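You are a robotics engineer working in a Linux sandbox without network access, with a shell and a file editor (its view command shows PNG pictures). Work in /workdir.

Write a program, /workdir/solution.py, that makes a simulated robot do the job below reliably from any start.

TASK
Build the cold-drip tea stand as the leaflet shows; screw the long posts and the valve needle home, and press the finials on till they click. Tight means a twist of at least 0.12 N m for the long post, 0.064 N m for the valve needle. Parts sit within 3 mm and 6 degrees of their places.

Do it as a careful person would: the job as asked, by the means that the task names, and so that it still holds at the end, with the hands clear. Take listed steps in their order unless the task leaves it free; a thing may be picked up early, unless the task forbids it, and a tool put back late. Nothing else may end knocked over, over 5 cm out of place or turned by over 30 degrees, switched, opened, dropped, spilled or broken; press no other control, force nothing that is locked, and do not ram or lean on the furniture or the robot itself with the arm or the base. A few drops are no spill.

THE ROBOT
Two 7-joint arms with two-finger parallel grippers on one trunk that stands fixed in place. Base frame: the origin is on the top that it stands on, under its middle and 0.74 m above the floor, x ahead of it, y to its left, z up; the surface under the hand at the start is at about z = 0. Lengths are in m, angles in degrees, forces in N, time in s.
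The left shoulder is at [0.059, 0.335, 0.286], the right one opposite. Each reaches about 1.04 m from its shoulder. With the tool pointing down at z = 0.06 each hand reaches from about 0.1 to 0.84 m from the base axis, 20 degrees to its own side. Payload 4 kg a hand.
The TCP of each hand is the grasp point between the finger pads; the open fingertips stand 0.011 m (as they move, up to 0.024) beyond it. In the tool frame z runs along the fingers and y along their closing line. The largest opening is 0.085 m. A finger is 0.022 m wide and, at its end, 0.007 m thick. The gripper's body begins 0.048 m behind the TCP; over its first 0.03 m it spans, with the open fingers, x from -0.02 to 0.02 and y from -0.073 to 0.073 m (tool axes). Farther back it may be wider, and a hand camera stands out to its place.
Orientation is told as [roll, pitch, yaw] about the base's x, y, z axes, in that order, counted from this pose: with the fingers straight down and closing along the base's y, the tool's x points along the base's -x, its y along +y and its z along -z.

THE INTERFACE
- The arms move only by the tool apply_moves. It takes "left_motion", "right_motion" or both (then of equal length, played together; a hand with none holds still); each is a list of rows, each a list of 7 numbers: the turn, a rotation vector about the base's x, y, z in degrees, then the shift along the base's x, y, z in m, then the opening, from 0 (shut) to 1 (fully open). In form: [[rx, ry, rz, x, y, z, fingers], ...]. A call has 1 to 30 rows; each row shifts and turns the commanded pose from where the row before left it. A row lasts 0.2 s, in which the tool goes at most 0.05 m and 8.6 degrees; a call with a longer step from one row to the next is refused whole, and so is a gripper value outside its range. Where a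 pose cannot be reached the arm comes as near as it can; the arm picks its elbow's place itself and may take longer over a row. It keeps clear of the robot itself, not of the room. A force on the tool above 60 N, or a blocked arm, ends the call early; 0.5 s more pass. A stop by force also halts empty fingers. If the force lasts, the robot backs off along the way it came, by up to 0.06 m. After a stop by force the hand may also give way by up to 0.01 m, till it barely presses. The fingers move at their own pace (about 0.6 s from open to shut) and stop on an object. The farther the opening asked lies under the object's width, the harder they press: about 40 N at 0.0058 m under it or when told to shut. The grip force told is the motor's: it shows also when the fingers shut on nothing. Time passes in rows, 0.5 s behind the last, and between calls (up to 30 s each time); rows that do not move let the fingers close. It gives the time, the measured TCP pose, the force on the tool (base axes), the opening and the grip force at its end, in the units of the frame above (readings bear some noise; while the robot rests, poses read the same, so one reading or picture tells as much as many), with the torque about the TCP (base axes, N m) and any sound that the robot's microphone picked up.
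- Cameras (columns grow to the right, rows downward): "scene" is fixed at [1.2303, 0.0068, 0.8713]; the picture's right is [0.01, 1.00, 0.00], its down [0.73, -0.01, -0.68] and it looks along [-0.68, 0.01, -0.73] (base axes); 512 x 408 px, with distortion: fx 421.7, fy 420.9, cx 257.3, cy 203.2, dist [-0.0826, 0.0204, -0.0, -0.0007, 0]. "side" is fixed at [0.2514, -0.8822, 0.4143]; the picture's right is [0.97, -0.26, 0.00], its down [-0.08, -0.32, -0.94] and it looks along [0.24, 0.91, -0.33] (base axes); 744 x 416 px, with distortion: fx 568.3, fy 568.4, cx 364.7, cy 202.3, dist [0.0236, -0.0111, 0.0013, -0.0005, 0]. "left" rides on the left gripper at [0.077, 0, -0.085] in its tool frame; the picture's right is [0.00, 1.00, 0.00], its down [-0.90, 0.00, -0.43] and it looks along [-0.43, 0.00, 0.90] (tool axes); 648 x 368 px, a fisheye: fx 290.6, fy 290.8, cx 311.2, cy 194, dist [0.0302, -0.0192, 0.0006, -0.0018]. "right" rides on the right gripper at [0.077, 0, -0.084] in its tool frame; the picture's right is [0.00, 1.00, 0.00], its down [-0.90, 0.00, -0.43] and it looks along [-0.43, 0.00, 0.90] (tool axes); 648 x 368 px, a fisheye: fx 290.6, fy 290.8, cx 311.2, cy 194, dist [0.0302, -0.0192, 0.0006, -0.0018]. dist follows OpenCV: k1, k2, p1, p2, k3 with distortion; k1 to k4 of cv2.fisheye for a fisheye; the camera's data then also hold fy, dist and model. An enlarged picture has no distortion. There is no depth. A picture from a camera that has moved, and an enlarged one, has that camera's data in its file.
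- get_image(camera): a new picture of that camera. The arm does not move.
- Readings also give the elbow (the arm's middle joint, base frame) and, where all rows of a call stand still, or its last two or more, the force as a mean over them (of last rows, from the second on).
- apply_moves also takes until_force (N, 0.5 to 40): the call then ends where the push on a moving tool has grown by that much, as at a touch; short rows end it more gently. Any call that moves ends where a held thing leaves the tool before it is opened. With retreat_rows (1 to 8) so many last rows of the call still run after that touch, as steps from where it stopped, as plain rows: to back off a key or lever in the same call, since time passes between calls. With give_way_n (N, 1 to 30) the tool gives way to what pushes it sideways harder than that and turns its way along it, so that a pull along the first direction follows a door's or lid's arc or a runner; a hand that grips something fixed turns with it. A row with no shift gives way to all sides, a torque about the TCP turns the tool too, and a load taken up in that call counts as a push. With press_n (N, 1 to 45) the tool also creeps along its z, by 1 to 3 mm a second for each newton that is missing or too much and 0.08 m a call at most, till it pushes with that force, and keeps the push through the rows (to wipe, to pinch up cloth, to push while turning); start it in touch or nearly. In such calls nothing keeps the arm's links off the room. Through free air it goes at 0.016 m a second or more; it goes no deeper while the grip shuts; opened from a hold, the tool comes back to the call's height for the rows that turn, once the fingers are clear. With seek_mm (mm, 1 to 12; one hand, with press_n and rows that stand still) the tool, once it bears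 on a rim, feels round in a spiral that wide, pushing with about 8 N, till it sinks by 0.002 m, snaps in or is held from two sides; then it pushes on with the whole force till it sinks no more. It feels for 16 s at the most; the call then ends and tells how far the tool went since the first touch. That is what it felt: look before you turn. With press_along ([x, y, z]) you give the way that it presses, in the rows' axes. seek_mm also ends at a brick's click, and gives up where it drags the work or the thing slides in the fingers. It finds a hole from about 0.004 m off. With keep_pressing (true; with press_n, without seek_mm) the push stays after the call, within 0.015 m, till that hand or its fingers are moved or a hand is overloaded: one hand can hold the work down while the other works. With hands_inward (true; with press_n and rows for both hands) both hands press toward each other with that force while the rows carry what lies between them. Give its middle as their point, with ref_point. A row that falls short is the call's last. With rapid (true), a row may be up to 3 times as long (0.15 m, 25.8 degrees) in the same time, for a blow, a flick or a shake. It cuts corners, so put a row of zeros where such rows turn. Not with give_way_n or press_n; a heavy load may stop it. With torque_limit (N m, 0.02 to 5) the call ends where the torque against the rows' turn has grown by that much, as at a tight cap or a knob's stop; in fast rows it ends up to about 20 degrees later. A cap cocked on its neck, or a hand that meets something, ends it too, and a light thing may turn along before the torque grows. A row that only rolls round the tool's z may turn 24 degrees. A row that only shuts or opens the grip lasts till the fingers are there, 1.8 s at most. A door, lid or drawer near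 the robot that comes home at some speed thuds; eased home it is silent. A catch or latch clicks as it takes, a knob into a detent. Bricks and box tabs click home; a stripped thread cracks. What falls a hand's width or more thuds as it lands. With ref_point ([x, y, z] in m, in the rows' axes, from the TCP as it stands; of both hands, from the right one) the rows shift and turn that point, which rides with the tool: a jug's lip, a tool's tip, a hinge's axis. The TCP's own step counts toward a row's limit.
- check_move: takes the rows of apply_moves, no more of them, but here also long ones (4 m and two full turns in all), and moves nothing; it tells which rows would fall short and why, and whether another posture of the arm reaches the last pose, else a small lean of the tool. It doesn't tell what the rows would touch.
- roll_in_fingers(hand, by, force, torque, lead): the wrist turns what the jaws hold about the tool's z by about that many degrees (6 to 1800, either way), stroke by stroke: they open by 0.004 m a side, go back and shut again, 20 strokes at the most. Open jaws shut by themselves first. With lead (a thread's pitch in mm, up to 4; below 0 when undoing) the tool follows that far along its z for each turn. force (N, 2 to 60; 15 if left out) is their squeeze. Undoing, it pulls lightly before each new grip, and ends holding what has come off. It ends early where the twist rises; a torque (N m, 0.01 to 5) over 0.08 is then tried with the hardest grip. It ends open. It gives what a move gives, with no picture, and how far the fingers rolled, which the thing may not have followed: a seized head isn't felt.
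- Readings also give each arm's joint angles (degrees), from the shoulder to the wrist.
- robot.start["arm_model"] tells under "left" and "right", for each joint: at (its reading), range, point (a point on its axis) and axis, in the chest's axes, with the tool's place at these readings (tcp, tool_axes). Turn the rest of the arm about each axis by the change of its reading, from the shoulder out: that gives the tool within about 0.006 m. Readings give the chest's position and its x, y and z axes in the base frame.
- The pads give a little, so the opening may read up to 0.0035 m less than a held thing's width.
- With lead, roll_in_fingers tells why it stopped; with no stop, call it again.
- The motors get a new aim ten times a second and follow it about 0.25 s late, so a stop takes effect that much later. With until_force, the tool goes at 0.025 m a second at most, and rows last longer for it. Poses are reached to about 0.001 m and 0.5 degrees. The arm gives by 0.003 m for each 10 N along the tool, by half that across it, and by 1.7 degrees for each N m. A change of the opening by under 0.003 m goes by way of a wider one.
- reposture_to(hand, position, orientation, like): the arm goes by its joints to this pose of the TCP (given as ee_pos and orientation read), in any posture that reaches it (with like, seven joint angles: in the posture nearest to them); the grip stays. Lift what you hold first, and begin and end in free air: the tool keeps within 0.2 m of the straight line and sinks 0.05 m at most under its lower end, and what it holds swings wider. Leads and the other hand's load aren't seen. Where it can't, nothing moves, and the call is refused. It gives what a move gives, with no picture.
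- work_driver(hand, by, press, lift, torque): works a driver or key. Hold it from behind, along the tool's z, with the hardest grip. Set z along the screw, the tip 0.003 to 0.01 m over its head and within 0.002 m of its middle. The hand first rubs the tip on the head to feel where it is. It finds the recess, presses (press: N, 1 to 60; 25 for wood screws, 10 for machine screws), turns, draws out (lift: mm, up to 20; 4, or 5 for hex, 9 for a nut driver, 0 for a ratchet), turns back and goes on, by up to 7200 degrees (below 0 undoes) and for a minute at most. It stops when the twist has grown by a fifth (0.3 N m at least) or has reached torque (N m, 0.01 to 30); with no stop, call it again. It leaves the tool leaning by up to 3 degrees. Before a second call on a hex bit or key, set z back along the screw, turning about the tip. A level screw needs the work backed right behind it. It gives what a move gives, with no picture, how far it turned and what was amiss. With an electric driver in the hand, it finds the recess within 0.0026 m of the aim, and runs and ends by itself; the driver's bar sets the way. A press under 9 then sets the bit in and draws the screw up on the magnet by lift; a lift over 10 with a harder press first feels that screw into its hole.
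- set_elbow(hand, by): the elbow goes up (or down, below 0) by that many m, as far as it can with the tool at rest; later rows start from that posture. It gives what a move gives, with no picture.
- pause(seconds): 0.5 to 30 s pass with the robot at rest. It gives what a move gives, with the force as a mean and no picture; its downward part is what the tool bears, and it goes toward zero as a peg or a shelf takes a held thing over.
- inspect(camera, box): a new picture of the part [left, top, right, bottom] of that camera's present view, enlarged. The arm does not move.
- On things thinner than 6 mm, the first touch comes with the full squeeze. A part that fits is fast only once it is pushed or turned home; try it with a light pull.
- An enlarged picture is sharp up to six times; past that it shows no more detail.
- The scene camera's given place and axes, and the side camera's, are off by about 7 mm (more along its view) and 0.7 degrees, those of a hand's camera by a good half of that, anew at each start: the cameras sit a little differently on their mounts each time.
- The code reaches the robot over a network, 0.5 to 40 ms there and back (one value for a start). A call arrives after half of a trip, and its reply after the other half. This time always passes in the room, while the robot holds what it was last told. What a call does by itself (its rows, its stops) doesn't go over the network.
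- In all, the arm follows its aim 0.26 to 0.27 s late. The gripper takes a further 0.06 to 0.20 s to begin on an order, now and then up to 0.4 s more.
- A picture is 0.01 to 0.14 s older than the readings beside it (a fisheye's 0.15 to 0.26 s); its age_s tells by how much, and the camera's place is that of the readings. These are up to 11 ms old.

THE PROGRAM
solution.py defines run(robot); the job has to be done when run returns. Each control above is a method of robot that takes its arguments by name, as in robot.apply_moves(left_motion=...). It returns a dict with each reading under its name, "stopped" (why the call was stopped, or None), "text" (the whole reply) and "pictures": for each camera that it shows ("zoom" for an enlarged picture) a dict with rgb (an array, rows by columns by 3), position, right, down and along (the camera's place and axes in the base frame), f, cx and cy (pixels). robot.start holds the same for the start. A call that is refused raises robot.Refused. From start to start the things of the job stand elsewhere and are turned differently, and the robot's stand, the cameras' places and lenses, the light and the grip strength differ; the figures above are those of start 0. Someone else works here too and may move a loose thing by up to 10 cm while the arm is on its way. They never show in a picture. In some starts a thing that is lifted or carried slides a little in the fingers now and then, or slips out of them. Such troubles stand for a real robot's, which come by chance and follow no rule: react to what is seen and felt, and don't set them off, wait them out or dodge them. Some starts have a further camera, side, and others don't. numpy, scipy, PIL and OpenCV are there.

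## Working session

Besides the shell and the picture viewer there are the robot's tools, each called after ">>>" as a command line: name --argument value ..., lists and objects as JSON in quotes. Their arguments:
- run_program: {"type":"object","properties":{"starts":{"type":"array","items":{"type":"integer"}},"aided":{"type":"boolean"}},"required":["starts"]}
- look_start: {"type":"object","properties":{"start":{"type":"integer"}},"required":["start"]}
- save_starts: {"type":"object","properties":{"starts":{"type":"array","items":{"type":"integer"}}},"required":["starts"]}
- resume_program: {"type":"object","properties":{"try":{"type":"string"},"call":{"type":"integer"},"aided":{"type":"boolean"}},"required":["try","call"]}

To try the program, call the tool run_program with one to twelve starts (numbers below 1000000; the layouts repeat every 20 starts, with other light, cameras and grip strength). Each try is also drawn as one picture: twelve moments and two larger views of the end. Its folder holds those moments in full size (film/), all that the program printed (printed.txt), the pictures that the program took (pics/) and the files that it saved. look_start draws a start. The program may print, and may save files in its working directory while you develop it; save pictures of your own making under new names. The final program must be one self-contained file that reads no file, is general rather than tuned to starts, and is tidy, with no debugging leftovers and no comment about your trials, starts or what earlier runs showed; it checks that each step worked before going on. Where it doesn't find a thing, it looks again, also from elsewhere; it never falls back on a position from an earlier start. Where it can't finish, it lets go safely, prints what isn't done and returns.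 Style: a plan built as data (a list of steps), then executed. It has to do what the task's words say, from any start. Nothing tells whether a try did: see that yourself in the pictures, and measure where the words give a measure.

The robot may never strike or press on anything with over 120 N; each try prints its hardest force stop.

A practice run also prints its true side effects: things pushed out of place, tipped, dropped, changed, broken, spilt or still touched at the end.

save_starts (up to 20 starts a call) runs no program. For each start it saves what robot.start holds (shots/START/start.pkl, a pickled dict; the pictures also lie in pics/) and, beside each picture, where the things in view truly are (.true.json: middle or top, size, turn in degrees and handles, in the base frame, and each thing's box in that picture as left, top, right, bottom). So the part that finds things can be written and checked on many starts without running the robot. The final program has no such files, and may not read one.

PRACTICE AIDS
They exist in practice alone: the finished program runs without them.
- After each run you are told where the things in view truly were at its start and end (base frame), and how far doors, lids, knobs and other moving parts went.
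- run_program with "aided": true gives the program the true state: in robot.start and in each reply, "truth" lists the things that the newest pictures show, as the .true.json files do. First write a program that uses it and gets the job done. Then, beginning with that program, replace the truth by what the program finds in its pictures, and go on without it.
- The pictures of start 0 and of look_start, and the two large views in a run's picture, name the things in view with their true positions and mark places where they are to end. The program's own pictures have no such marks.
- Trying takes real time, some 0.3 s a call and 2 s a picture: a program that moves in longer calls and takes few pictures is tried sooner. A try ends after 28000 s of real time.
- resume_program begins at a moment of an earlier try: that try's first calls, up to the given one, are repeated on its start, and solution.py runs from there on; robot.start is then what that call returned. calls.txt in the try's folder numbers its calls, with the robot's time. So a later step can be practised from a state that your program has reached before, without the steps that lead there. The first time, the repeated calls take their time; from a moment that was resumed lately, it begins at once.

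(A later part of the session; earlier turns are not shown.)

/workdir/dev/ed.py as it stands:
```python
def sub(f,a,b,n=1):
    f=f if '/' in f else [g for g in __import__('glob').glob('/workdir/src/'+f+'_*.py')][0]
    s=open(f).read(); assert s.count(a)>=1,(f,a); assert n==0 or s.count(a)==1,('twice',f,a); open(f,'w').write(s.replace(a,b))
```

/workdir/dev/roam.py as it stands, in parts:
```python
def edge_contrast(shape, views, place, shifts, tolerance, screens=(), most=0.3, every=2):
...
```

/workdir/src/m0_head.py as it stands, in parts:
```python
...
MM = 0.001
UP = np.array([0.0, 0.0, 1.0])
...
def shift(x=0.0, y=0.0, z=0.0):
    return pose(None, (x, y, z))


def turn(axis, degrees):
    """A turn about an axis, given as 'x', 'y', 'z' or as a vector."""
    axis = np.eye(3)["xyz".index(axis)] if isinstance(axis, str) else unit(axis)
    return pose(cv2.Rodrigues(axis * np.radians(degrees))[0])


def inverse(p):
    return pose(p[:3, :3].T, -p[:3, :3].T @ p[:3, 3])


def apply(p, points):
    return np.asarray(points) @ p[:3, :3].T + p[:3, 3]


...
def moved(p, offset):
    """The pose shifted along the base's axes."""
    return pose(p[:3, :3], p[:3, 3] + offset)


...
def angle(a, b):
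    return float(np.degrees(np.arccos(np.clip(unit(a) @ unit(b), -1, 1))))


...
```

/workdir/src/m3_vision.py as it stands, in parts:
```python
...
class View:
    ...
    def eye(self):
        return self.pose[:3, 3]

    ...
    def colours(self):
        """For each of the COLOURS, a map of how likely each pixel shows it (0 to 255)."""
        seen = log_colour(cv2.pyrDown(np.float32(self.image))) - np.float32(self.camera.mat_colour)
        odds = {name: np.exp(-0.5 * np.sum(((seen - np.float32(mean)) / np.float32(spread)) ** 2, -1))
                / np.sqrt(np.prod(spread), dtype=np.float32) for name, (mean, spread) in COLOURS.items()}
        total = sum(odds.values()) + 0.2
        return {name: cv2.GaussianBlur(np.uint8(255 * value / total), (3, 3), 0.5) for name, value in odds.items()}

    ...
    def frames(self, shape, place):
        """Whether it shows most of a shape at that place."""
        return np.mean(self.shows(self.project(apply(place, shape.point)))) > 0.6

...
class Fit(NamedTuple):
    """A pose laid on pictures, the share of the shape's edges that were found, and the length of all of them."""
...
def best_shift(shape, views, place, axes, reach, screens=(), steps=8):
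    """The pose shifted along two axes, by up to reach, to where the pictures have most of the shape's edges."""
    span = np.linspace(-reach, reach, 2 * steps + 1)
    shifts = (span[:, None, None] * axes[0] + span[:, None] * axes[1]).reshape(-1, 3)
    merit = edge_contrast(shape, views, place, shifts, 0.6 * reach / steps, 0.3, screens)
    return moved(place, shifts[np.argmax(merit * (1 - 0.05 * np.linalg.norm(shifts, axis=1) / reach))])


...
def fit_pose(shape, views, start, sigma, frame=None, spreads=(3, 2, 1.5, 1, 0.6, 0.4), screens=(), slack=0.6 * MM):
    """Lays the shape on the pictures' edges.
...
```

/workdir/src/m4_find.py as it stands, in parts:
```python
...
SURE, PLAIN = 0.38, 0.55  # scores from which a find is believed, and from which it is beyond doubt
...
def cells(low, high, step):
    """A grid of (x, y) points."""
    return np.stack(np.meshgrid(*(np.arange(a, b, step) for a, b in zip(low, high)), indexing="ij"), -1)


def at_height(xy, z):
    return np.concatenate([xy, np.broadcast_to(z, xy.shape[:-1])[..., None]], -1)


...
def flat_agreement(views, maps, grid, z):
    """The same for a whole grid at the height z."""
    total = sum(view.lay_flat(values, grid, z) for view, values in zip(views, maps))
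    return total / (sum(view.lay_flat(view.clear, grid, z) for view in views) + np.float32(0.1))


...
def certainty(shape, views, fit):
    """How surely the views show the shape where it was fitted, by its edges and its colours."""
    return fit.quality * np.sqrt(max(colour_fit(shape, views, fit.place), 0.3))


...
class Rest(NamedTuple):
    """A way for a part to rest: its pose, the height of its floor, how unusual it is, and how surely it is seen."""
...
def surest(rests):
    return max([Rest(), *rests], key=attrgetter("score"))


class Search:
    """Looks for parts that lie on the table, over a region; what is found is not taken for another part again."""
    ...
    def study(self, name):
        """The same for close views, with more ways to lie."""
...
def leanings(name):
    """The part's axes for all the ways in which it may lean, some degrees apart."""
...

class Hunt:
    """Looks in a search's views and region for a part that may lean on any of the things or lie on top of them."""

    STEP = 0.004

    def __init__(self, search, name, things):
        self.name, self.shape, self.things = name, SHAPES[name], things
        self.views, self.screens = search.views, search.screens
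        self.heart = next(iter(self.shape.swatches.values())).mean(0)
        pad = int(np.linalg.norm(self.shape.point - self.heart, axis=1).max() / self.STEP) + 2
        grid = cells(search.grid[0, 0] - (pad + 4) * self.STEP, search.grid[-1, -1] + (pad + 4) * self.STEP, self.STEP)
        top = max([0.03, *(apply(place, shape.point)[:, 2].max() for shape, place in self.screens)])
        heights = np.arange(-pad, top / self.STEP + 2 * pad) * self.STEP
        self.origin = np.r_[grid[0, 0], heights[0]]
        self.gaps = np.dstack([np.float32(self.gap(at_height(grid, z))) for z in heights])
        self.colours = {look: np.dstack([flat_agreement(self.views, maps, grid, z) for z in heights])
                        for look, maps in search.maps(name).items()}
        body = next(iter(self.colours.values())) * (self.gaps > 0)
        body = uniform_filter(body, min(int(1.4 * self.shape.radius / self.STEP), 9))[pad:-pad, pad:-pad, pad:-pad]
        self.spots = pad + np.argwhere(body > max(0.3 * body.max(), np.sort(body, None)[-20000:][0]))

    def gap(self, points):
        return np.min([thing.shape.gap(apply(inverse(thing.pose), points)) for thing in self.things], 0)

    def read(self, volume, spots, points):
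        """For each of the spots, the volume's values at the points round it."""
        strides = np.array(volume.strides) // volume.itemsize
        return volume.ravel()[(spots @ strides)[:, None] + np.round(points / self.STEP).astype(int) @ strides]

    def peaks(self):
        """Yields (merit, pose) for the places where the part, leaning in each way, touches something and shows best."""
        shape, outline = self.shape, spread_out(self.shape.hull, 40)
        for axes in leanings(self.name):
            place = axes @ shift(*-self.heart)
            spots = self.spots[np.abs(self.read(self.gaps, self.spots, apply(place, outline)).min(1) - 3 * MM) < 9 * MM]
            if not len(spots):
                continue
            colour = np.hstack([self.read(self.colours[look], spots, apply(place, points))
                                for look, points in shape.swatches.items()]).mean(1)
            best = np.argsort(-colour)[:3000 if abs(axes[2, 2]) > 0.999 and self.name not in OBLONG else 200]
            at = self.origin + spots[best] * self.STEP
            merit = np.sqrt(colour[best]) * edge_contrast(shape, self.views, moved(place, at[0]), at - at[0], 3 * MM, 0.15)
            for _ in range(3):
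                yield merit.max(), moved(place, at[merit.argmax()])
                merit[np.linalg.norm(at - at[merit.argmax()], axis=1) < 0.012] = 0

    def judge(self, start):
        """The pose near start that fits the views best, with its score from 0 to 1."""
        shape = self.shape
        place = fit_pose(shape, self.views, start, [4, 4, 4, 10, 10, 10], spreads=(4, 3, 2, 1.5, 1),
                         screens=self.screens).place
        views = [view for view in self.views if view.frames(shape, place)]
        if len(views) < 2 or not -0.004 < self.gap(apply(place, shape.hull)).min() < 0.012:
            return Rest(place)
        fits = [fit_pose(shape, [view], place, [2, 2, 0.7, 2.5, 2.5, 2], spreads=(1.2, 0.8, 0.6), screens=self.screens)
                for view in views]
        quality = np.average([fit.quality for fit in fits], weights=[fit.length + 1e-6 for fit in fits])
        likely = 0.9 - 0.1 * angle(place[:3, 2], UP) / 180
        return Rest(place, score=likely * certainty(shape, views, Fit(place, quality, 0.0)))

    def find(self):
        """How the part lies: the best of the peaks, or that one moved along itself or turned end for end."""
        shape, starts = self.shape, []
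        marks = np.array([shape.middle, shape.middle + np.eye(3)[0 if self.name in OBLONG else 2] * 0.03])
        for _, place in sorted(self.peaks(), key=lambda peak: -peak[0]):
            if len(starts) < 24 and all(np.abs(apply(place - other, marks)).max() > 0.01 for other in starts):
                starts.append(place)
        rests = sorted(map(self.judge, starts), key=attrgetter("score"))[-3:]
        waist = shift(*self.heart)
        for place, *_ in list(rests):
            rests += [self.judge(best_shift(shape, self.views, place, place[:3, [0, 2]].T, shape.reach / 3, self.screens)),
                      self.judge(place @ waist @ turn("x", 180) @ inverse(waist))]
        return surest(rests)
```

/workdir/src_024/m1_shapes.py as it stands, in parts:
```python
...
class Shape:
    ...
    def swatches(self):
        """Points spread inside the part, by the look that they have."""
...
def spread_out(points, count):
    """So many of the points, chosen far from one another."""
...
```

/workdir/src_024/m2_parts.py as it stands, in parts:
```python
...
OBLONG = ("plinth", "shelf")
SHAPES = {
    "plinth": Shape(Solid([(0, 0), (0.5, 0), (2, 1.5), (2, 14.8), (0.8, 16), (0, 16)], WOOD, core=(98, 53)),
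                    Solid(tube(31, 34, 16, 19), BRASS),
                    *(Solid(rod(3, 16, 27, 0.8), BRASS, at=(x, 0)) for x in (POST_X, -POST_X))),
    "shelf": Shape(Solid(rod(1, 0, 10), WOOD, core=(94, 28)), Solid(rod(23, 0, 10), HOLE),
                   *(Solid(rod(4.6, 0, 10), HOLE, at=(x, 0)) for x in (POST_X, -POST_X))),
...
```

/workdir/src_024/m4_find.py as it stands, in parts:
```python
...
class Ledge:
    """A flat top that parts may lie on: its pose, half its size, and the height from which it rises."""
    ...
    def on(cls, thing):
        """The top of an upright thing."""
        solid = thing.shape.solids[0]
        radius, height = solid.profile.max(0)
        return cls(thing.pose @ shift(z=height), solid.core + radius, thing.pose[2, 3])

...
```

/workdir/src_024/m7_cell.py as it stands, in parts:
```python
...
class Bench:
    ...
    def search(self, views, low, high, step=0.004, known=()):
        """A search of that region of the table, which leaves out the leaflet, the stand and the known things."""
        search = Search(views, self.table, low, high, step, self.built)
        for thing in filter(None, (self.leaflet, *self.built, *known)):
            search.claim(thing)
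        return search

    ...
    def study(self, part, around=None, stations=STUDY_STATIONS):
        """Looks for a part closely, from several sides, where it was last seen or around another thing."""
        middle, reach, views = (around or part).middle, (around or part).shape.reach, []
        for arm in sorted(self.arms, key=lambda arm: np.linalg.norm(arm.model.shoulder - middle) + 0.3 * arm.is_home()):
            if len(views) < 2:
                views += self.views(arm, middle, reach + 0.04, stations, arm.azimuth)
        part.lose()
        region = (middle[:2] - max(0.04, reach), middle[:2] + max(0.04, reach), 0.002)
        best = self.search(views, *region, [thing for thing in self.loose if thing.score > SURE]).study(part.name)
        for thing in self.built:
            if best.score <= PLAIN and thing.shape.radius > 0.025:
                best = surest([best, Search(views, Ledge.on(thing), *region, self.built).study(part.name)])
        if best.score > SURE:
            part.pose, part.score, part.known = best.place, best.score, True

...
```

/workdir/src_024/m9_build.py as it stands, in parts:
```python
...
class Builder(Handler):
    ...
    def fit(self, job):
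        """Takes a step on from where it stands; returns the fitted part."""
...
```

```bash
cd /workdir; cat src/m1_shapes.py src/m2_parts.py; cat dev/harness.py
```

```text
# ---------------------------------------------------------------- shapes

class Solid:
    """A profile of (radius, height) in mm, swept round an axis or, with core, round a rectangle.

    look names the colours that it shows; a solid with no look is a hole in the solids before it.
    """

    CELL = 0.25 * MM
    BORDER = 4 * MM

    def __init__(self, profile, look, at=(0, 0), core=(0, 0)):
        self.profile = np.array(profile, float) * MM
        self.at = np.array([*at, 0.0]) * MM
        self.core = np.array(core, float) * MM
        self.look, self.hole, self.glass = look, not look, "glass" in look
        self.origin = np.array([0.0, self.profile[:, 1].min() - self.BORDER])
        extent = self.profile.max(0) + self.BORDER - self.origin
        mask = np.zeros(np.ceil(extent[::-1] / self.CELL).astype(int), np.uint8)
        cv2.fillPoly(mask, [np.round((self.profile - self.origin) / self.CELL).astype(np.int32)], 1)
        self.field = self.CELL * (cv2.distanceTransform(1 - mask, cv2.DIST_L2, 5)
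                                  - cv2.distanceTransform(mask, cv2.DIST_L2, 5))

    def gap(self, points):
        """The signed distance of points from the surface."""
        p = points - self.at
        r = np.hypot(np.maximum(np.abs(p[..., 0]) - self.core[0], 0),
                     np.maximum(np.abs(p[..., 1]) - self.core[1], 0)) / self.CELL
        z = (p[..., 2] - self.origin[1]) / self.CELL
        col = np.minimum(r, self.field.shape[1] - 1)
        row = np.clip(z, 0, self.field.shape[0] - 1)
        near = self.field[(row + 0.5).astype(int), (col + 0.5).astype(int)]
        return near + self.CELL * np.hypot(r - col, z - row)

    def outline(self, radius):
        """Points on the swept-round line, their outward directions and their spacing."""
        if not self.core.any():
            count = int(np.clip(radius / MM * 3, 12, 64))
            a = np.arange(count) * 2 * np.pi / count
            return np.zeros((count, 3)), np.stack([np.cos(a), np.sin(a), 0 * a], 1), radius * a[1]
        centres, outs = [], []
        for axis, side in itertools.product((0, 1), (-1, 1)):
            span = self.core[1 - axis] - 2 * MM
            for along in np.linspace(-span, span, int(span / MM / 2.5) + 2):
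                centres.append(np.insert([along, 0.0], axis, side * self.core[axis]))
                outs.append(np.eye(3)[axis] * side)
        return np.array(centres), np.array(outs), 5 * MM

    def edges(self):
        """Rows of point, the stretch of edge that it stands for, and the normals of the faces that meet there."""
        ends = np.roll(self.profile, -1, 0)
        normals = unit(ends - self.profile)[:, ::-1] * [1, -1]
        rows = []

        def lift(out, v):
            return out * v[0] + UP * v[1]

        for k, (corner, end) in enumerate(zip(self.profile, ends)):
            before, after = normals[k - 1], normals[k]
            if self.hole:
                if not corner[0]:
                    continue
                before, after = (np.array([0, 1.0 if corner[1] > MM else -1.0]), np.array([-1.0, 0]))
            if corner[0] > 0:
                centre, out, spacing = self.outline(corner[0])
                rows.append([centre + lift(out, corner), np.cross(UP, out) * spacing,
                             lift(out, before), lift(out, after)])
            if self.hole or self.core.any() or min(corner[0], end[0]) == 0 or after[0] < 0.2:
                continue
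            a = np.arange(48) * np.pi / 24
            out, left, right = (np.stack([np.cos(a + d), np.sin(a + d), 0 * a], 1)
                                for d in (0, -np.pi / 48, np.pi / 48))
            count = int(np.ceil(np.linalg.norm(end - corner) / (2.5 * MM)))
            for s in (np.arange(count) + 0.5) / count:
                rows.append([lift(out, corner + s * (end - corner)), lift(out, (end - corner) / count),
                             lift(left, after), lift(right, after)])
        rows = np.concatenate([np.stack(row, 1) for row in rows])
        rows[:, 0] += self.at
        return rows


class Shape:
    """A part made of solids; its origin is the middle of its foot and its z points up."""

    def __init__(self, *solids):
        self.solids = solids
        self.take_edges([solid.edges() for solid in solids])

    def take_edges(self, rows):
        self.edges = np.concatenate(rows)
        self.point, self.tangent, self.normal_a, self.normal_b = self.edges.swapaxes(0, 1)
        self.crease = np.sum(self.normal_a * self.normal_b, 1) < 0.5
        self.height = self.point[:, 2].max()
        self.radius = np.hypot(*self.point[:, :2].T).max()
        self.middle = UP * self.height / 2
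        self.reach = np.linalg.norm(self.point - self.middle, axis=1).max()

    @cached_property
    def hull(self):
        """A few points over the part's outside."""
        return thinned(self.point, 6 * MM)

    @cached_property
    def swatches(self):
        """Points spread inside the part, by the look that they have."""
        draw = np.random.default_rng(0)
        found = {}
        for solid in self.solids:
            if not solid.hole:
                half = solid.core + solid.profile[:, 0].max()
                low, high = np.r_[-half, solid.profile[:, 1].min()], np.r_[half, solid.profile[:, 1].max()]
                points = solid.at + draw.uniform(low, high, (4000, 3))
                inside = points[np.maximum(solid.gap(points), self.gap(points)) < -1.2 * MM]
                count = 6 if found else 36
                found.setdefault(solid.look, []).extend(spread_out(inside, count))
        return {look: np.array(points) for look, points in found.items()}

    def gap(self, points, opaque=False):
        """The signed distance of points (in the part's frame) from the part."""
        out = np.full(points.shape[:-1], np.inf)
        for solid in self.solids:
            if solid.hole:
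                out = np.maximum(out, -solid.gap(points))
            elif not (opaque and solid.glass):
                out = np.minimum(out, solid.gap(points))
        return out

    def blocks(self, points, eye):
        """Which of the points (in the part's frame) the part hides from the eye."""
        ray = unit(eye - points)
        to_middle = self.middle - points
        along = np.sum(ray * to_middle, 1)
        half = np.sqrt(np.maximum(self.reach ** 2 - np.sum(to_middle ** 2, 1) + along ** 2, 0))
        depth = np.maximum(along - half, 0.8 * MM)
        hidden = np.zeros(len(points), bool)
        live = np.flatnonzero(depth < along + half)
        for _ in range(40):
            if not len(live):
                break
            gap = self.gap(points[live] + ray[live] * depth[live, None], opaque=True)
            hidden[live] = gap < -0.6 * MM
            depth[live] += np.maximum(gap, MM)
            live = live[~hidden[live] & (depth[live] < (along + half)[live])]
        return hidden

    def visible_edges(self, eye):
        """The indices of the edge points that show from the eye (in the part's frame)."""
        ray = eye - self.point
        front_a = np.sum(ray * self.normal_a, 1) > 0
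        front_b = np.sum(ray * self.normal_b, 1) > 0
        index = np.flatnonzero((front_a != front_b) | (front_a & self.crease))
        return index[~self.blocks(self.point[index], eye)]


class Assembly(Shape):
    """Shapes that are joined at fixed poses."""

    def __init__(self, members):
        self.members = [(shape, inverse(place)) for shape, place in members]
        self.take_edges([shape.edges @ place[:3, :3].T + np.outer([1, 0, 0, 0], place[:3, 3])
                         for shape, place in members])

    def gap(self, points, opaque=False):
        return np.min([shape.gap(apply(back, points), opaque) for shape, back in self.members], 0)


def thinned(points, spacing):
    """One of the points for each cube of that size."""
    return points[np.unique(np.round(points / spacing), axis=0, return_index=True)[1]]


def spread_out(points, count):
    """So many of the points, chosen far from one another."""
    chosen, gaps = [], np.linalg.norm(points - points[0], axis=1)
    for _ in range(count):
        chosen.append(points[gaps.argmax()])
        gaps = np.minimum(gaps, np.linalg.norm(points - chosen[-1], axis=1))
    return np.array(chosen)


def rod(radius, low, high, bevel=0.0):
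    """The profile of a cylinder whose upper rim may be bevelled."""
    rim = [(radius, high - bevel), (radius - bevel, high)] if bevel else [(radius, high)]
    return [(0, low), (radius, low), *rim, (0, high)]


def tube(inner, outer, low, high):
    return [(inner, low), (outer, low), (outer, high), (inner, high)]


WOOD, BRASS, HOLE = ("wood", "glossy wood"), ("brass",), ()
POST_X = 75
OBLONG = ("plinth", "shelf")

SHAPES = {
    "plinth": Shape(Solid([(0, 0), (0.5, 0), (2, 1.5), (2, 14.8), (0.8, 16), (0, 16)], WOOD, core=(98, 53)),
                    Solid(tube(31, 34, 16, 19), BRASS),
                    *(Solid(rod(3, 16, 27, 0.8), BRASS, at=(x, 0)) for x in (POST_X, -POST_X))),
    "shelf": Shape(Solid(rod(1, 0, 10), WOOD, core=(94, 28)), Solid(rod(23, 0, 10), HOLE),
                   *(Solid(rod(4.6, 0, 10), HOLE, at=(x, 0)) for x in (POST_X, -POST_X))),
    "long post": Shape(Solid(rod(11, 0, 100), (*WOOD, "shaded wood", "dark wood")),
                       Solid(rod(4, 100, 120, 1), BRASS)),
    "short post": Shape(Solid(rod(11, 0, 70), ("dark wood", "shaded wood")), Solid(rod(4, 70, 87, 1), BRASS)),
    "coaster": Shape(Solid(rod(29, 0, 12), ("wood",))),
    "beaker": Shape(Solid([(0, 0), (27, 0), (27, 64), (24, 64), (24, 5), (0, 5)], ("white",))),
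    "dripper": Shape(Solid([(0, 0), (21.7, 0), (21.7, 24), (27, 24), (27, 50), (23, 50), (18, 4), (0, 4)],
                           ("green",))),
    "strainer": Shape(Solid([(0, 0), (15.5, 0), (17.5, 2), (17.5, 36.5), (26, 36.5), (26, 44.7), (15.5, 44.7),
                             (15.5, 35.5), (0, 35.5)], ("white", "steel", "black", "leaves")),
                      Solid(rod(15.5, 31, 35.5), ("leaves",))),
    "spreader": Shape(Solid([(0, 0), (13.7, 0), (13.7, 6), (22, 6), (22, 9), (7, 9), (7, 23), (0, 23)], ("red",))),
    "finial": Shape(Solid([(0, 9), (4.3, 9), (4.3, 1), (5.4, 1), (5.4, 0), (10.3, 0), (10.8, 1), (10.8, 8.3),
                           (10.4, 8.6), (10.8, 8.9), (10.8, 12.6), (8.1, 17.6), (3.5, 19.7), (0, 20)], BRASS)),
    "tank": Shape(Solid([(0, 0), (21, 0), (21, 9), (28, 9), (28, 75), (25, 75), (25, 12), (0, 12)], ("glass", "steel")),
                  Solid(rod(11.7, 12, 26), BRASS)),
    "lid": Shape(Solid([(11, 0), (24, 0), (24, 6), (28, 6), (28, 15.5), (27, 16.5), (11, 16.5)],
                       ("black", "steel"))),
    "needle": Shape(Solid([(0, 70), (9, 70), (9, 86.5), (7.2, 90), (0, 90)], ("orange",)),
                    Solid(rod(3, 0, 70), BRASS)),
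    "leaflet": Shape(Solid(rod(1, -8, 1), ("paper",), core=(212, 153))),
    "table": Shape(Solid(rod(2, -200, 0), ("table",), core=(1200, 1200))),
    "pillar": Shape(Solid(rod(60, 0, 340), ("white",))),
    "mast": Shape(Solid(rod(60, 0, 700), ("steel",))),
    "joint": Shape(Solid([(0, -50), (35, -35), (50, 0), (35, 35), (0, 50)], ("white",))),
    "peg": Shape(Solid(rod(4, 0, 12), ("steel",))),
    "holder": Shape(Solid(rod(10, 0, 42), WOOD)),
}

# For each part, in mm: its width where it is gripped, the heights between which it has that width,
# and the height that the fingers must stay above as it is seated (on the plinth they close in light touch with it).
GRIPS = {
    "plinth": (68, 16, 19, 14),
    "shelf": (58, 0, 10, -3),
    "long post": (22, 0, 100, 30),
    "short post": (22, 0, 70, 20),
    "coaster": (58, 0, 12, 5.5),
    "beaker": (54, 0, 64, 10),
    "dripper": (54, 24, 50, 29),
    "strainer": (52, 36.5, 44.7, 38),
    "spreader": (14, 9, 23, 11.5),
    "finial": (22, 0, 13, 2.5),
    "tank": (56, 9, 75, 20),
    "lid": (56, 6, 16, 8.5),
    "needle": (18, 70, 88, 69),
}


@dataclass(eq=False)
class Thing:
    """A shape at a pose, from which the hand keeps a margin away."""
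    name: str
    pose: np.ndarray = None
    shape: Shape = None
    margin: float = 2.5 * MM
    score: float = 1.0  # how surely it was seen there; 0 when it is lost
    known: bool = False  # whether it is clear how it lies
    hemmed_in: bool = False  # whether no grasp was found for it when last tried

    def __post_init__(self):
        self.shape = self.shape or SHAPES[self.name]

    @property
    def middle(self):
        return apply(self.pose, self.shape.middle)

    @property
    def tilt(self):
        return angle(self.pose[:3, 2], UP)

    @property
    def stands_plainly(self):
        """Whether it is upright, and of a shape that shows this from afar."""
        return self.tilt < 6 and self.name != "finial"

    @property
    def width(self):
        return GRIPS[self.name][0] * MM

    @property
    def waist(self):
        """The middle of the stretch where it is gripped, in its own frame."""
        return UP * np.mean(GRIPS[self.name][1:3]) * MM

    def lose(self):
        self.score, self.known = 0.0, False
import pickle, time, traceback, resource, builtins
np.set_printoptions(precision=4, suppress=True, linewidth=200)
LOG = open("log.txt", "w", buffering=1)
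TEXT = open("texts.txt", "w", buffering=1)
STATE = dict(clock=0.0, truth=[], n=0, depth=0)
def log(*a):
    print(f"[{STATE['n']:4d} {STATE['clock']:6.1f}]" + "  " * STATE["depth"], *a, file=LOG)
def say(*a):
    builtins.print(f"[{STATE['n']}]", *a); log("SAY", *a)
    STATE["said"] = STATE.get("said", 0) + 1
    if STATE["said"] > int(CFG.get("TROUBLES", 99)): raise RuntimeError("enough trouble")
def P(p):
    if p is None: return "None"
    return f"({p[0,3]*1000:.1f},{p[1,3]*1000:.1f},{p[2,3]*1000:.1f} z=({p[0,2]:.3f},{p[1,2]:.3f},{p[2,2]:.3f}) h{heading(p):.1f})"
def brief(x):
    if isinstance(x, Arm): return x.hand
    if isinstance(x, Thing): return f"{x.name}{P(x.pose)}s{x.score:.2f}"
    if isinstance(x, Step): return f"{x.part}@{x.x},{x.z}"
    if isinstance(x, Job): return f"job(st{x.stage} m{x.misses} t{x.turned:.0f})"
    if isinstance(x, Grasp): return f"Grasp(t{x.tilt} o{x.opening*1000:.0f} held{P(x.held)})"
    if isinstance(x, View): return f"view{getattr(x,'n','?')}"
    if isinstance(x, np.ndarray): return P(x) if x.shape == (4, 4) else str(x.round(4)) if x.size < 8 else "array"
    if isinstance(x, (list, tuple)): return "[" + ",".join(brief(y) for y in x) + "]" if len(x) < 5 else f"list{len(x)}"
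    if isinstance(x, float): return f"{x:.3f}"
    if callable(x) or isinstance(x, (Shape, Camera, Room)): return "."
    return str(x)[:60]
class Logged:
    def __init__(s, robot):
        s._r = robot; s.start = robot.start; s.Refused = robot.Refused
    def __getattr__(s, name):
        f = getattr(s._r, name)
        def call(**kw):
            try: r = f(**kw)
            except Exception as e:
                STATE["n"] = s._r._n - 1; log("!!", name, repr(e)[:300]); raise
            STATE["n"] = s._r._n - 1; STATE["clock"] = r.get("clock", STATE["clock"])
            if r.get("truth"): STATE["truth"] = r["truth"]
            if name == "check_move":
                if "fall short" in r["text"]: log("check_move:", r["text"][:300].replace("\n", " | "))
                return r
            if name == "inspect": return r
            if STATE["clock"] > float(CFG.get("CLOCK", 1e9)): raise RuntimeError("out of time")
            if r["stopped"] or "press_n" in kw: print(STATE["n"], r["text"], "\n", file=TEXT)
            hands = [kw["hand"]] if "hand" in kw else [h for h in HANDS if h + "_motion" in kw]
            opts = {k: (round(v, 3) if isinstance(v, float) else v) for k, v in kw.items() if "motion" not in k and k not in ("hand", "position", "orientation", "like", "press_along")}
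            for h in hands:
                rows = np.array(kw.get(h + "_motion", [[0] * 7]))
                log(f"{name[:5]} {h[0].upper()} n{len(rows)} d{(rows[:,3:6].sum(0)*1000).round(1)}", opts or "", "->", (np.array(r[h + "_ee_pos"]) * 1000).round(1), np.array(r[h + "_orientation"]).round(1),
                    f"w{r[h+'_grip_width']*1000:.1f} g{r[h+'_gripper_force']:.0f} F{np.array(r[h+'_force']).round(1)} Tz{r[h+'_torque'][2]:.2f}", "STOP " + r["stopped"] if r["stopped"] else "")
            known = ("left joints allow", "right joints allow", "clock", "left_", "right_", "chest", "stopped", "pictures", "truth", "text")
            extra = {k: v for k, v in r.items() if not k.startswith(known)}
            lines = [l for l in r["text"].split("\n") if l.strip() and not l.startswith(known)]
            if extra or lines: log("    extra", extra, lines)
            return r
        return call
def traced(cls, name, after=None, enter=False):
    f = getattr(cls, name) if isinstance(cls, type) else cls[name]
    def g(*a, **kw):
        args = " ".join(brief(x) for x in (a[1:] if isinstance(cls, type) else a))
        if enter: log(">", name, args)
        t = time.process_time(); STATE["depth"] += 1
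        try: r = f(*a, **kw)
        except Trouble as e:
            STATE["depth"] -= 1; log("<", name, "TROUBLE", e); raise
        STATE["depth"] -= 1
        log("<", name, "" if enter else args, "=", brief(r), f"cpu{time.process_time()-t:.1f}")
        if after: after(r, *a)
        return r
    setattr(cls, name, g) if isinstance(cls, type) else cls.__setitem__(name, g)
VIEWS = open("views.pkl", "wb")
_look = Arm.look
def look(s, point, radius):
    v = _look(s, point, radius); v.n = STATE["n"]
    pickle.dump(dict(n=v.n, hand=s.hand, tool=s.tool, width=s.width, mount=s.camera.mount, mat=s.camera.mat_colour, given=v.given, f=v.focal, c=v.centre,
                     load=s.load and s.load.name, held=s.held, truth=STATE["truth"], things=[(t.name, t.pose) for t in BUILDER[0].things() if t.name in SHAPES],
                     built=len(BUILDER[0].built)), VIEWS); VIEWS.flush()
    log("look", s.hand, (np.array(point) * 1000).round(), f"r{radius*1000:.0f} dist{np.linalg.norm(v.eye-point)*1000:.0f} f{v.focal:.0f}")
    return v
Arm.look = look
def near_truth(point, reach=0.03):
    T = STATE["truth"]; T = T["things"] if isinstance(T, dict) else T
    for t in T:
        d = np.array(t["centre"]) - point
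        if np.linalg.norm(d) < reach: log("      truth", t["name"], (d * 1000).round(1), "yaw", t.get("yaw"), "tilt", t.get("tilt"), "z", t.get("foot_top_z"))
def stock(r, b, *a):
    for t in b.loose: log("   ", brief(t), f"tilt{t.tilt:.0f}")
BUILDER = []
for _n in ("get_bearings", "fetch", "pick", "insert", "screw_home", "reposition", "set_down", "carry_out", "park", "finish", "lay_plinth", "put_back", "grip_from_above", "click_home", "slide"):
    if _n == "park": continue
    if hasattr(Builder, _n): traced(Builder, _n, enter=True)
traced(Builder, "take_stock", stock, enter=True)
traced(Builder, "study", lambda r, b, part, *a: (log("      found", brief(part), f"tilt{part.tilt:.0f}"), near_truth(part.middle)), enter=True)
traced(Builder, "confirm", lambda r, b, arm, part: near_truth(part.middle))
traced(Builder, "measure_load", lambda r, b, arm, *a: (log("      held", P(arm.held)), near_truth(apply(arm.tool @ arm.held, arm.load.shape.middle))))
traced(Builder, "check_fit", lambda r, b, job: near_truth(job.part.middle, 0.012), enter=True)
for _n in ("choose_grasp", "measure_stand", "measure_seat", "calibrate_on", "hover", "room_to_turn", "slide_way"):
    traced(Builder, _n)
traced(globals(), "calibrate", lambda r, cam, *a: (log("      mount", (cam.mount[:3, 3] * 1000).round(2), turn_between(np.eye(4), cam.mount).round(2)), r is not None and near_truth(apply(r, SHAPES["plinth"].middle))))
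traced(Arm, "twist")
_fit_pose = fit_pose
def fit_pose(shape, views, start, *a, **kw):
    r = _fit_pose(shape, views, start, *a, **kw)
    if sys._getframe(1).f_code.co_name != "refine":
        who = sys._getframe(1).f_code.co_name; who = sys._getframe(2).f_code.co_name if who == "fit_built" else who
        log("fit", who, f"q{r[1]:.2f} d", ((r[0] - start)[:3, 3] * 1000).round(1), "rot", turn_between(start, r[0]).round(1))
    return r
import sys
class Saver(pickle.Pickler):
    def persistent_id(s, o):
        if isinstance(o, Logged): return ("robot",)
        if isinstance(o, View): return ("view",)
        if isinstance(o, type) and globals().get(o.__name__) is o and o.__module__ == Builder.__module__: return ("class", o.__name__)
        if isinstance(o, Shape):
            for k, v in SHAPES.items():
                if v is o: return ("shape", k)
class Loader(pickle.Unpickler):
    def persistent_load(s, i):
        return None if i[0] == "view" else s.robot if i[0] == "robot" else globals()[i[1]] if i[0] == "class" else SHAPES[i[1]]
_carry_out = Builder.carry_out
def carry_out(s, step):
    k = PLAN.index(step)
    if k < len(s.done): return True
    if k >= int(CFG.get("STOP", 99)): return False
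    ok = _carry_out(s, step)
    if ok:
        with open(f"ck{k+1:02d}_{STATE['n']}.pkl", "wb") as f: Saver(f).dump(s.__dict__)
    return ok
Builder.carry_out = carry_out
_init = Builder.__init__
def init(s, robot):
    BUILDER.append(s)
    if "RESUME" in CFG:
        L = Loader(open("/workdir/" + CFG["RESUME"], "rb")); L.robot = robot; s.__dict__.update(L.load()); s.done = PLAN[:len(s.done)]
        if "after_resume" in globals(): after_resume(s, robot)
    else: _init(s, robot)
Builder.__init__ = init
_run = run
def run(robot):
    global print
    print = lambda *a, **kw: builtins.print(*a, **kw) if "file" in kw else say(*a)
    t = time.process_time()
    try: _run(Logged(robot))
    except Exception:
        log(traceback.format_exc()); builtins.print(traceback.format_exc()[-900:])
    builtins.print(f"clock {STATE['clock']:.0f} calls {STATE['n']} cpu {time.process_time()-t:.0f} mem {resource.getrusage(0).ru_maxrss//1024}")
```

```bash
cd /workdir; grep -n "reach" dev/roam.py | head -20; cat > /tmp/e.py <<'E'
exec(open('/workdir/dev/ed.py').read())
s=open('/workdir/src/m4_find.py').read()
i=s.index('class Hunt:')
new='''class Hunt:
    """Looks in a search's views and region for a part that may lean on any of the things or lie on top of them."""

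    STEP = 0.004

    def __init__(self, search, name, things):
        self.name, self.shape, self.things = name, SHAPES[name], things
        self.views, self.screens = search.views, search.screens
        self.heart = next(iter(self.shape.swatches.values())).mean(0)
        reach = np.linalg.norm(self.shape.point - self.heart, axis=1).max()
        pad = int(reach / self.STEP) + 2
        grid = cells(search.grid[0, 0] - (pad + 4) * self.STEP, search.grid[-1, -1] + (pad + 4) * self.STEP, self.STEP)
        top = max([0.03, *(apply(place, shape.point)[:, 2].max() for shape, place in self.screens)])
        heights = np.arange(-pad, top / self.STEP + 2 * pad) * self.STEP
        self.origin = np.r_[grid[0, 0], heights[0]]
        self.gaps = np.dstack([np.float32(self.gap(at_height(grid, z))) for z in heights])
        self.colours = {look: np.dstack([flat_agreement(self.views, maps, grid, z) for z in heights])
                        for look, maps in search.maps(name).items()}
        body = next(iter(self.colours.values())) * (self.gaps > 0) * (self.gaps < reach + 0.012)
        body = uniform_filter(body, min(int(1.4 * self.shape.radius / self.STEP), 9))[pad:-pad, pad:-pad, pad:-pad]
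        self.spots = pad + np.argwhere(body > max(0.3 * body.max(), np.sort(body, None)[-20000:][0]))

    def gap(self, points):
        return np.min([thing.shape.gap(apply(inverse(thing.pose), points)) for thing in self.things], 0)

    def read(self, volume, spots, points):
        """For each of the spots, the volume's values at the points round it."""
        strides = np.array(volume.strides) // volume.itemsize
        return volume.ravel()[(spots @ strides)[:, None] + np.round(points / self.STEP).astype(int) @ strides]

    def peaks(self):
        """Yields (merit, pose) for the places where the part, leaning in each way, touches something and shows best."""
        shape, outline = self.shape, spread_out(self.shape.hull, 40)
        for axes in leanings(self.name):
            place = axes @ shift(*-self.heart)
            gaps = self.read(self.gaps, self.spots, apply(place, outline))
            spots = self.spots[(np.abs(gaps.min(1) - 3 * MM) < 9 * MM) & (np.mean(gaps < 0, 1) < 0.6)]
            if not len(spots):
                continue
            colour = np.hstack([self.read(self.colours[look], spots, apply(place, points))
                                for look, points in shape.swatches.items()]).mean(1)
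            best = np.argsort(-colour)[:3000 if abs(axes[2, 2]) > 0.999 and self.name not in OBLONG else 200]
            at = self.origin + spots[best] * self.STEP
            edges = edge_contrast(shape, self.views, moved(place, at[0]), at - at[0], 3 * MM, 0.15)
            merit = np.sqrt(colour[best]) * edges
            for _ in range(3):
                yield merit.max(), moved(place, at[merit.argmax()])
                merit[np.linalg.norm(at - at[merit.argmax()], axis=1) < 0.012] = 0

    def rests_at(self, place):
        """Whether the part touches something at that pose, and is not inside anything."""
        inside = apply(moved(place, UP * 3 * MM), np.concatenate(list(self.shape.swatches.values())))
        return -0.004 < self.gap(apply(place, self.shape.hull)).min() < 0.012 and np.mean(self.gap(inside) < 0) < 0.1

    def judge(self, start):
        """The pose near start that fits the views best, with its score from 0 to 1."""
        shape = self.shape
        place = fit_pose(shape, self.views, start, [4, 4, 4, 10, 10, 10], spreads=(4, 3, 2, 1.5, 1),
                         screens=self.screens).place
        views = [view for view in self.views if view.frames(shape, place)]
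        if len(views) < 2 or not self.rests_at(place):
            return Rest(place)
        fits = [fit_pose(shape, [view], place, [2, 2, 0.7, 2.5, 2.5, 2], spreads=(1.2, 0.8, 0.6), screens=self.screens)
                for view in views]
        quality = np.average([fit.quality for fit in fits], weights=[fit.length + 1e-6 for fit in fits])
        likely = 0.9 - 0.1 * angle(place[:3, 2], UP) / 180
        return Rest(place, score=likely * certainty(shape, views, Fit(place, quality, 0.0)))

    def find(self):
        """How the part lies: the best of the peaks, or that one moved along itself or turned end for end."""
        shape, starts = self.shape, []
        marks = np.array([shape.middle, shape.middle + np.eye(3)[0 if self.name in OBLONG else 2] * 0.03])
        for _, place in sorted(self.peaks(), key=lambda peak: -peak[0]):
            if len(starts) < 24 and all(np.abs(apply(place - other, marks)).max() > 0.01 for other in starts):
                starts.append(place)
        rests = sorted(map(self.judge, starts), key=attrgetter("score"))[-3:]
        waist = shift(*self.heart)
        for place, *_ in list(rests):
            along = best_shift(shape, self.views, place, place[:3, [0, 2]].T, shape.reach / 3, self.screens)
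            rests += [self.judge(along), self.judge(place @ waist @ turn("x", 180) @ inverse(waist))]
        return surest(rests)
'''
open('/workdir/src/m4_find.py','w').write(s[:i]+new)
sub('m7','''        best = self.search(views, *region, [thing for thing in self.loose if thing.score > SURE]).study(part.name)
        for thing in self.built:
            if best.score <= PLAIN and thing.shape.radius > 0.025:
                best = surest([best, Search(views, Ledge.on(thing), *region, self.built).study(part.name)])
''','''        search = self.search(views, *region, [thing for thing in self.loose if thing.score > SURE])
        best = search.study(part.name)
        if best.score <= PLAIN and len(views) > 1:
            best = surest([best, Hunt(search, part.name, [*self.table.things, *search.taken]).find()])
''')
E
python3 /tmp/e.py; ./build.sh dev; (OMP_NUM_THREADS=1 OUT=pics/sv.png python3 dev/t54.py 254:147:coaster 252:276 256:400 271:341 271:370 256:530 241:46 241:384 > /tmp/a.txt 2>&1 &  OMP_NUM_THREADS=1 OUT=pics/sv2.png python3 dev/t54.py 243:317 254:147 256:317 267:735 023_start257:580 252:276:finial 248:201 > /tmp/b.txt 2>&1; wait); cat /tmp/a.txt /tmp/b.txt
```

```text
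14:    spacing = 12 if SHAPES[name].reach > 0.043 else 18
25:    pad=int(shape.reach/step)+2
35:    dense*=inner&(gap>-0.002 if name!='shelf' else 1)&(gap<shape.reach+0.012)
2692 lines
254:147:coaster coaster | study none 0s | hunt s0.35 T2 [0.477 0.031 0.03 ] 3s 163
252:276 beaker | study none 0s | hunt s0.46 T0/0 e0.9 5s 200
256:400 beaker | study none 0s | hunt s0.46 T16/16 e0.9 6s 214
271:341 dripper | study s0.28 T63/121 e5.8 2s | hunt s0.69 T120/121 e1.1 4s 214
271:370 dripper | study s0.25 T64/121 e7.1 2s | hunt s0.73 T119/121 e0.7 4s 214
256:530 strainer | study s0.22 T78/112 e19.0 1s | hunt s0.52 T111/112 e0.3 5s 214
241:46 short post | study s0.37 T87/61 e17.2 1s | hunt s0.73 T61/61 e0.9 4s 214
241:384 short post | study s0.23 T89/61 e18.2 1s | hunt s0.65 T61/61 e1.1 5s 214
243:317 shelf | study none 1s | hunt s0.68 T26/26 e1.0 24s 172
254:147 long post | study s0.12 T0/0 e27.7 1s | hunt s0.65 T0/0 e0.7 9s 192
256:317 beaker | study s0.02 T0/16 e63.2 0s | hunt s0.46 T16/16 e1.3 6s 203
267:735 needle | study s0.40 T90 [0.453 0.184 0.009] 1s | hunt s0.64 T96 [0.452 0.181 0.015] 5s 203
023_start257:580 needle | study s0.40 T89 [0.421 0.217 0.008] 1s | hunt s0.66 T83 [0.422 0.214 0.006] 5s 203
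252:276:finial finial | study none 0s | hunt none 3s 203
248:201 long post | study none 1s | hunt s0.13 T49/0 e242.9 8s 203
```

```bash
cd /workdir; grep -n "Hunt" src/*.py; awk 'length>120{print FILENAME": "FNR}' src/*.py; cat src/m5_arm.py
```

```text
src/m4_find.py:344:class Hunt:
src/m7_cell.py:171:            best = surest([best, Hunt(search, part.name, [*self.table.things, *search.taken]).find()])
# ---------------------------------------------------------------- arms

FELL_SHORT = "it fell short"


class Kinematics:
    """One arm's joints, to foresee how it follows a path of its tool."""

    UPPER_ARM, FOREARM, HAND = 0.42, 0.315, 0.3095
    EASY_RANGE = np.radians([(-165, 165), (-20, 115), (-110, 110), (6, 141), (-120, 120), (12, 114), (-163, 163)])

    def __init__(self, start, hand):
        model = start["arm_model"][hand]
        chest = pose(np.array(start["chest axes"]).T, start["chest position"])
        self.zero = np.radians(model["at"])
        self.points = apply(chest, model["point"])
        self.shoulder = self.points[1]
        self.axes = unit(np.array(model["axis"]) @ chest[:3, :3].T)
        self.tool = chest @ pose(Rotation.from_matrix(np.array(model["tool_axes"]).T).as_matrix(), model["tcp"])
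        self.twists = np.zeros((7, 4, 4))
        self.twists[:, :3, :3] = np.cross(np.eye(3), self.axes[:, None])
        self.twists[:, :3, 3] = np.cross(self.points, self.axes)
        self.squares = self.twists @ self.twists

    def forward(self, joints):
        """The tool's pose, and a point on and the direction of each joint's axis."""
        q = (joints - self.zero)[:, None, None]
        links = np.eye(4) + np.sin(q) * self.twists + (1 - np.cos(q)) * self.squares
        for k in range(1, 7):
            links[k] = links[k - 1] @ links[k]
        points = np.einsum("kij,kj->ki", links[:, :3, :3], self.points) + links[:, :3, 3]
        return links[6] @ self.tool, points, np.einsum("kij,kj->ki", links[:, :3, :3], self.axes)

    def step(self, joints, goal):
        """The least change of the joints towards goal, and how far off the tool was."""
        tool, points, axes = self.forward(joints)
        spin = goal[:3, :3] @ tool[:3, :3].T
        error = np.r_[goal[:3, 3] - tool[:3, 3], 0.15 * (spin - spin.T)[[2, 0, 1], [1, 2, 0]]]
        slopes = np.c_[np.cross(axes, tool[:3, 3] - points), 0.3 * axes].T
        return slopes.T @ np.linalg.solve(slopes @ slopes.T + 1e-4 * np.eye(6), error), np.linalg.norm(error)

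    def trace(self, joints, path):
        """The joints at each pose of the path, or None if the arm would not get through."""
        low = np.minimum(self.EASY_RANGE[:, 0], joints - 0.02)
        high = np.maximum(self.EASY_RANGE[:, 1], joints + 0.02)
        postures = []
        for goal in path:
            for _ in range(4):
                change, error = self.step(joints, goal)
                joints = joints + change
                if error < 0.01:
                    break
            if error > 0.01 or np.any(joints < low) or np.any(joints > high):
                return None
            postures.append(joints)
        return postures

    def bones(self, joints):
        """Points along the arm's middle line, from the upper arm to the wrist."""
        chain = self.forward(joints)[1][2:6]
        return np.concatenate([np.linspace(a, b, 4)[1:] for a, b in itertools.pairwise(chain)])

    def strain(self, tool):
        """How hard it is for the arm to hold its tool so; infinite where it cannot."""
        to_wrist = tool[:3, 3] - self.HAND * tool[:3, 2] - self.shoulder
        span = np.linalg.norm(to_wrist)
        if not 0.26 < span < 0.727:
            return np.inf
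        out = to_wrist / span
        along = (self.UPPER_ARM ** 2 - self.FOREARM ** 2 + span ** 2) / (2 * span)
        elbow = along * out + np.sqrt(self.UPPER_ARM ** 2 - along ** 2) * unit(UP - out[2] * out)
        forearm, way = unit(to_wrist - elbow), tool[:3, 2]
        bend = angle(forearm, way)
        roll = angle(way - forearm * (way @ forearm), forearm * (elbow @ forearm) - elbow)
        spin = angle(tool[:3, 0], forearm - way * (way @ forearm))
        if not 14 < bend < 114 or roll > 115:
            return np.inf
        return (span + 25 * max(span - 0.68, 0.3 - span, 0) + max(bend - 104, 28 - bend, 0) / 8
                + max(roll - 60, 0) / 40 + max(spin - 125, 0) / 25)


class Arm:
    """One arm with its hand and camera; tool is the pose that it measures, aim the one it has with nothing pushing."""

    HOME_JOINTS = np.radians([-17, 16, 0, 72, 0, 92, 0])
    GIVE = 0.35 * MM  # how far the aim lies beyond the tool for each newton of a push

    def __init__(self, robot, hand):
        self.robot, self.hand = robot, hand
        self.side = 1 if hand == "left" else -1
        self.model, self.camera, self.lens = Kinematics(robot.start, hand), Camera(), robot.start["pictures"][hand]
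        self.read(robot.start)
        self.aim, self.opening = self.tool, WIDEST
        self.lens_pose = inverse(self.tool) @ camera_pose(self.lens)
        self.load = self.held = self.gripped_at = None
        self.clicked = False
        self.home = self.model.forward(self.HOME_JOINTS)[0]

    def call(self, control, **arguments):
        try:
            reply = getattr(self.robot, control)(**arguments)
        except self.robot.Refused as refusal:
            raise Trouble(f"the robot refused a call ({refusal})") from None
        self.clicked |= any(sound in str(reply.get("heard")) for sound in ("snap", "click"))
        return reply

    def read(self, reply):
        def reading(name):
            return reply[f"{self.hand}_{name}"]

        axes = Rotation.from_euler("xyz", reading("orientation"), degrees=True).as_matrix()
        self.tool = pose(axes, reading("ee_pos")) @ DOWN
        self.joints = np.radians(reading("joint angles"))
        self.width, self.force = reading("grip_width"), np.array(reading("force"))

    @property
    def azimuth(self):
        return heading(self.aim @ DOWN)

    @property
    def roll(self):
        """How far the wrist is rolled about the tool's z from the middle of its range, in degrees."""
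        return np.degrees(self.joints[6]) * np.sign(self.model.axes[6] @ self.model.tool[:3, 2])

    def cloud(self):
        return tool_cloud(self.width, self.load.shape, self.held) if self.load else tool_cloud(self.opening)

    def is_home(self):
        return distance(self.aim, self.home) < 5 * MM

    def motion(self, path):
        """The rows for a path, as the argument of apply_moves or check_move."""
        opening = min(self.opening / WIDEST, 1)
        return {f"{self.hand}_motion": [np.r_[turn_between(a, b), b[:3, 3] - a[:3, 3], opening].tolist()
                                        for a, b in itertools.pairwise([self.aim, *path])]}

    def can_follow(self, path):
        """Asks the robot whether it reaches every pose of the path."""
        every = len(path) // 29 + 1
        reply = self.call("check_move", **self.motion([*path[every - 1:-1:every], path[-1]]))
        return "fall short" not in reply["text"]

    def follow(self, path, **options):
        """Moves through the poses, one a row; returns why the robot stopped early, or None."""
        for first in range(0, len(path), 30):
            stopped = self.play(path[first:first + 30], **options)
            astray = distance(self.tool, self.aim) > 0.011 or np.linalg.norm(turn_between(self.tool, self.aim)) > 3
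            if astray and not stopped and "press_n" not in options:
                stopped = self.play(glide(self.aim, self.tool)[:30]) or FELL_SHORT
                self.aim = self.tool
            if stopped:
                return stopped
        return None

    def play(self, path, **options):
        """The same for a path that takes one call."""
        reply = self.call("apply_moves", **self.motion(path), **options)
        self.read(reply)
        stopped = reply["stopped"]
        if stopped and "on the row's line" in stopped:
            self.aim = min(glide_through([self.aim, *path], 0.4 * MM), key=lambda p: distance(p, self.tool))
        elif stopped:
            self.aim = self.tool
        elif "press_n" in options:
            self.aim = moved(path[-1], UP * (self.tool[2, 3] - path[-1][2, 3] - self.GIVE * self.force[2]))
        else:
            self.aim = path[-1]
        if self.load and (self.width < 4 * MM or "left the tool" in str(stopped)):
            self.load.lose()
            self.let_go(self.load.width + 0.01)
            raise Trouble("it slipped out of the fingers")
        return stopped

    def travel(self, path, **options):
        """Follows a path through free air, and comes to rest."""
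        stopped = self.follow([*path, path[-1]], **options)
        if stopped == FELL_SHORT and distance(self.tool, path[-1]) < 0.07:
            stopped = self.follow(glide(self.aim, path[-1], 0.02))
        if stopped and (stopped != FELL_SHORT or distance(self.tool, path[-1]) > 0.015):
            raise Trouble(f"the {self.hand} arm did not get through ({stopped})")

    def rise_to(self, height):
        """Goes straight up to that height, or as far as the arm reaches."""
        path = glide(self.aim, moved(self.aim, UP * max(height - self.aim[2, 3], 0)), 0.01)
        while len(path) > 3 and self.model.trace(self.joints, path) is None:
            path.pop()
        if height > self.aim[2, 3]:
            self.travel(path)

    def creep(self, *goals, force=4.0, step=0.005):
        """Goes slowly through the goals till it feels a push; returns whether it did."""
        return bool(self.follow(glide_through([self.aim, *goals], step), until_force=force))

    def home_in(self, first, *goals, **options):
        """The same, making up at the first goal for most of what the tool is off its aim."""
        if self.creep(first):
            return True
        self.aim = moved(self.aim, 0.6 * (self.tool - self.aim)[:3, 3])
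        return self.creep(*goals, **options)

    def centre_load(self, point):
        """Nudges the load sideways till its foot is over the point, as far as it yields."""
        for _ in range(3):
            offset = (point - (self.tool @ self.held)[:3, 3]) * [1, 1, 0]
            if np.linalg.norm(offset) < 0.7 * MM or self.creep(moved(self.aim, 0.8 * offset), force=2.5):
                break

    def press(self, force, **options):
        """Pushes straight down with that force; returns why the robot stopped, or None."""
        return self.follow([self.aim] * 5, press_n=force, press_along=[0, 0, -1], **options)

    def twist(self, degrees, pace, force, torque):
        """Pushes along the tool and turns it clockwise; returns how far, and whether the torque was reached."""
        start = self.tool
        path = [self.aim @ turn("z", max(a, 0)) for a in np.arange(-3 * pace, degrees + 0.1, pace)[:30]]
        stopped = self.follow(path, press_n=force, torque_limit=torque)
        return (heading(inverse(start) @ self.tool) + 60) % 360 - 60, "torque grew" in str(stopped)

    def grip(self, part):
        """Shuts the fingers; returns whether they hold the part, else opens them again."""
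        opening, self.opening = self.opening, 0.0
        self.follow([self.aim] * 2)
        if abs(self.width - part.width + MM) < 4 * MM:
            self.load, self.gripped_at = part, self.tool
        else:
            self.let_go(opening)
        return self.load is part

    def let_go(self, opening=None):
        """Opens the fingers, and eases any downward push of the arm."""
        self.load, self.opening = None, opening or min(self.width + 0.012, WIDEST)
        self.follow([moved(self.aim, UP * (self.tool - self.aim)[2, 3])] * 2)
        self.aim = self.tool

    def unwind(self):
        """From home or from high up, goes by the joints to the home posture, in the middle of their ranges."""
        if np.abs(self.joints - self.HOME_JOINTS).max() > np.radians(20):
            angles = Rotation.from_matrix((self.home @ DOWN)[:3, :3]).as_euler("xyz", degrees=True)
            self.read(self.call("reposture_to", hand=self.hand, position=self.home[:3, 3].tolist(),
                                orientation=angles.tolist(), like=np.degrees(self.HOME_JOINTS).tolist()))
            self.aim = self.tool

    def look(self, point, radius):
        """An enlarged picture of what lies within radius of the point."""
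        seen = apply(inverse(self.tool @ self.lens_pose), point)
        focal, size = self.lens["f"], np.array(self.lens["rgb"].shape[1::-1])
        half = np.clip(focal * np.arctan(radius / np.linalg.norm(seen)), 60, 200)
        centre = unit(seen[:2]) * np.radians(angle(seen, UP)) * focal + [self.lens["cx"], self.lens["cy"]]
        centre = np.clip(centre, [half, 30], size - [half, 30])
        extent = np.minimum(half, np.minimum(centre, size - centre))
        reply = self.call("inspect", camera=self.hand, box=np.r_[centre - extent, centre + extent].tolist())
        picture = dict(reply["pictures"]["zoom"], position=(self.tool @ self.lens_pose)[:3, 3])
        return View(picture, self.camera, self.tool, self.width)
```

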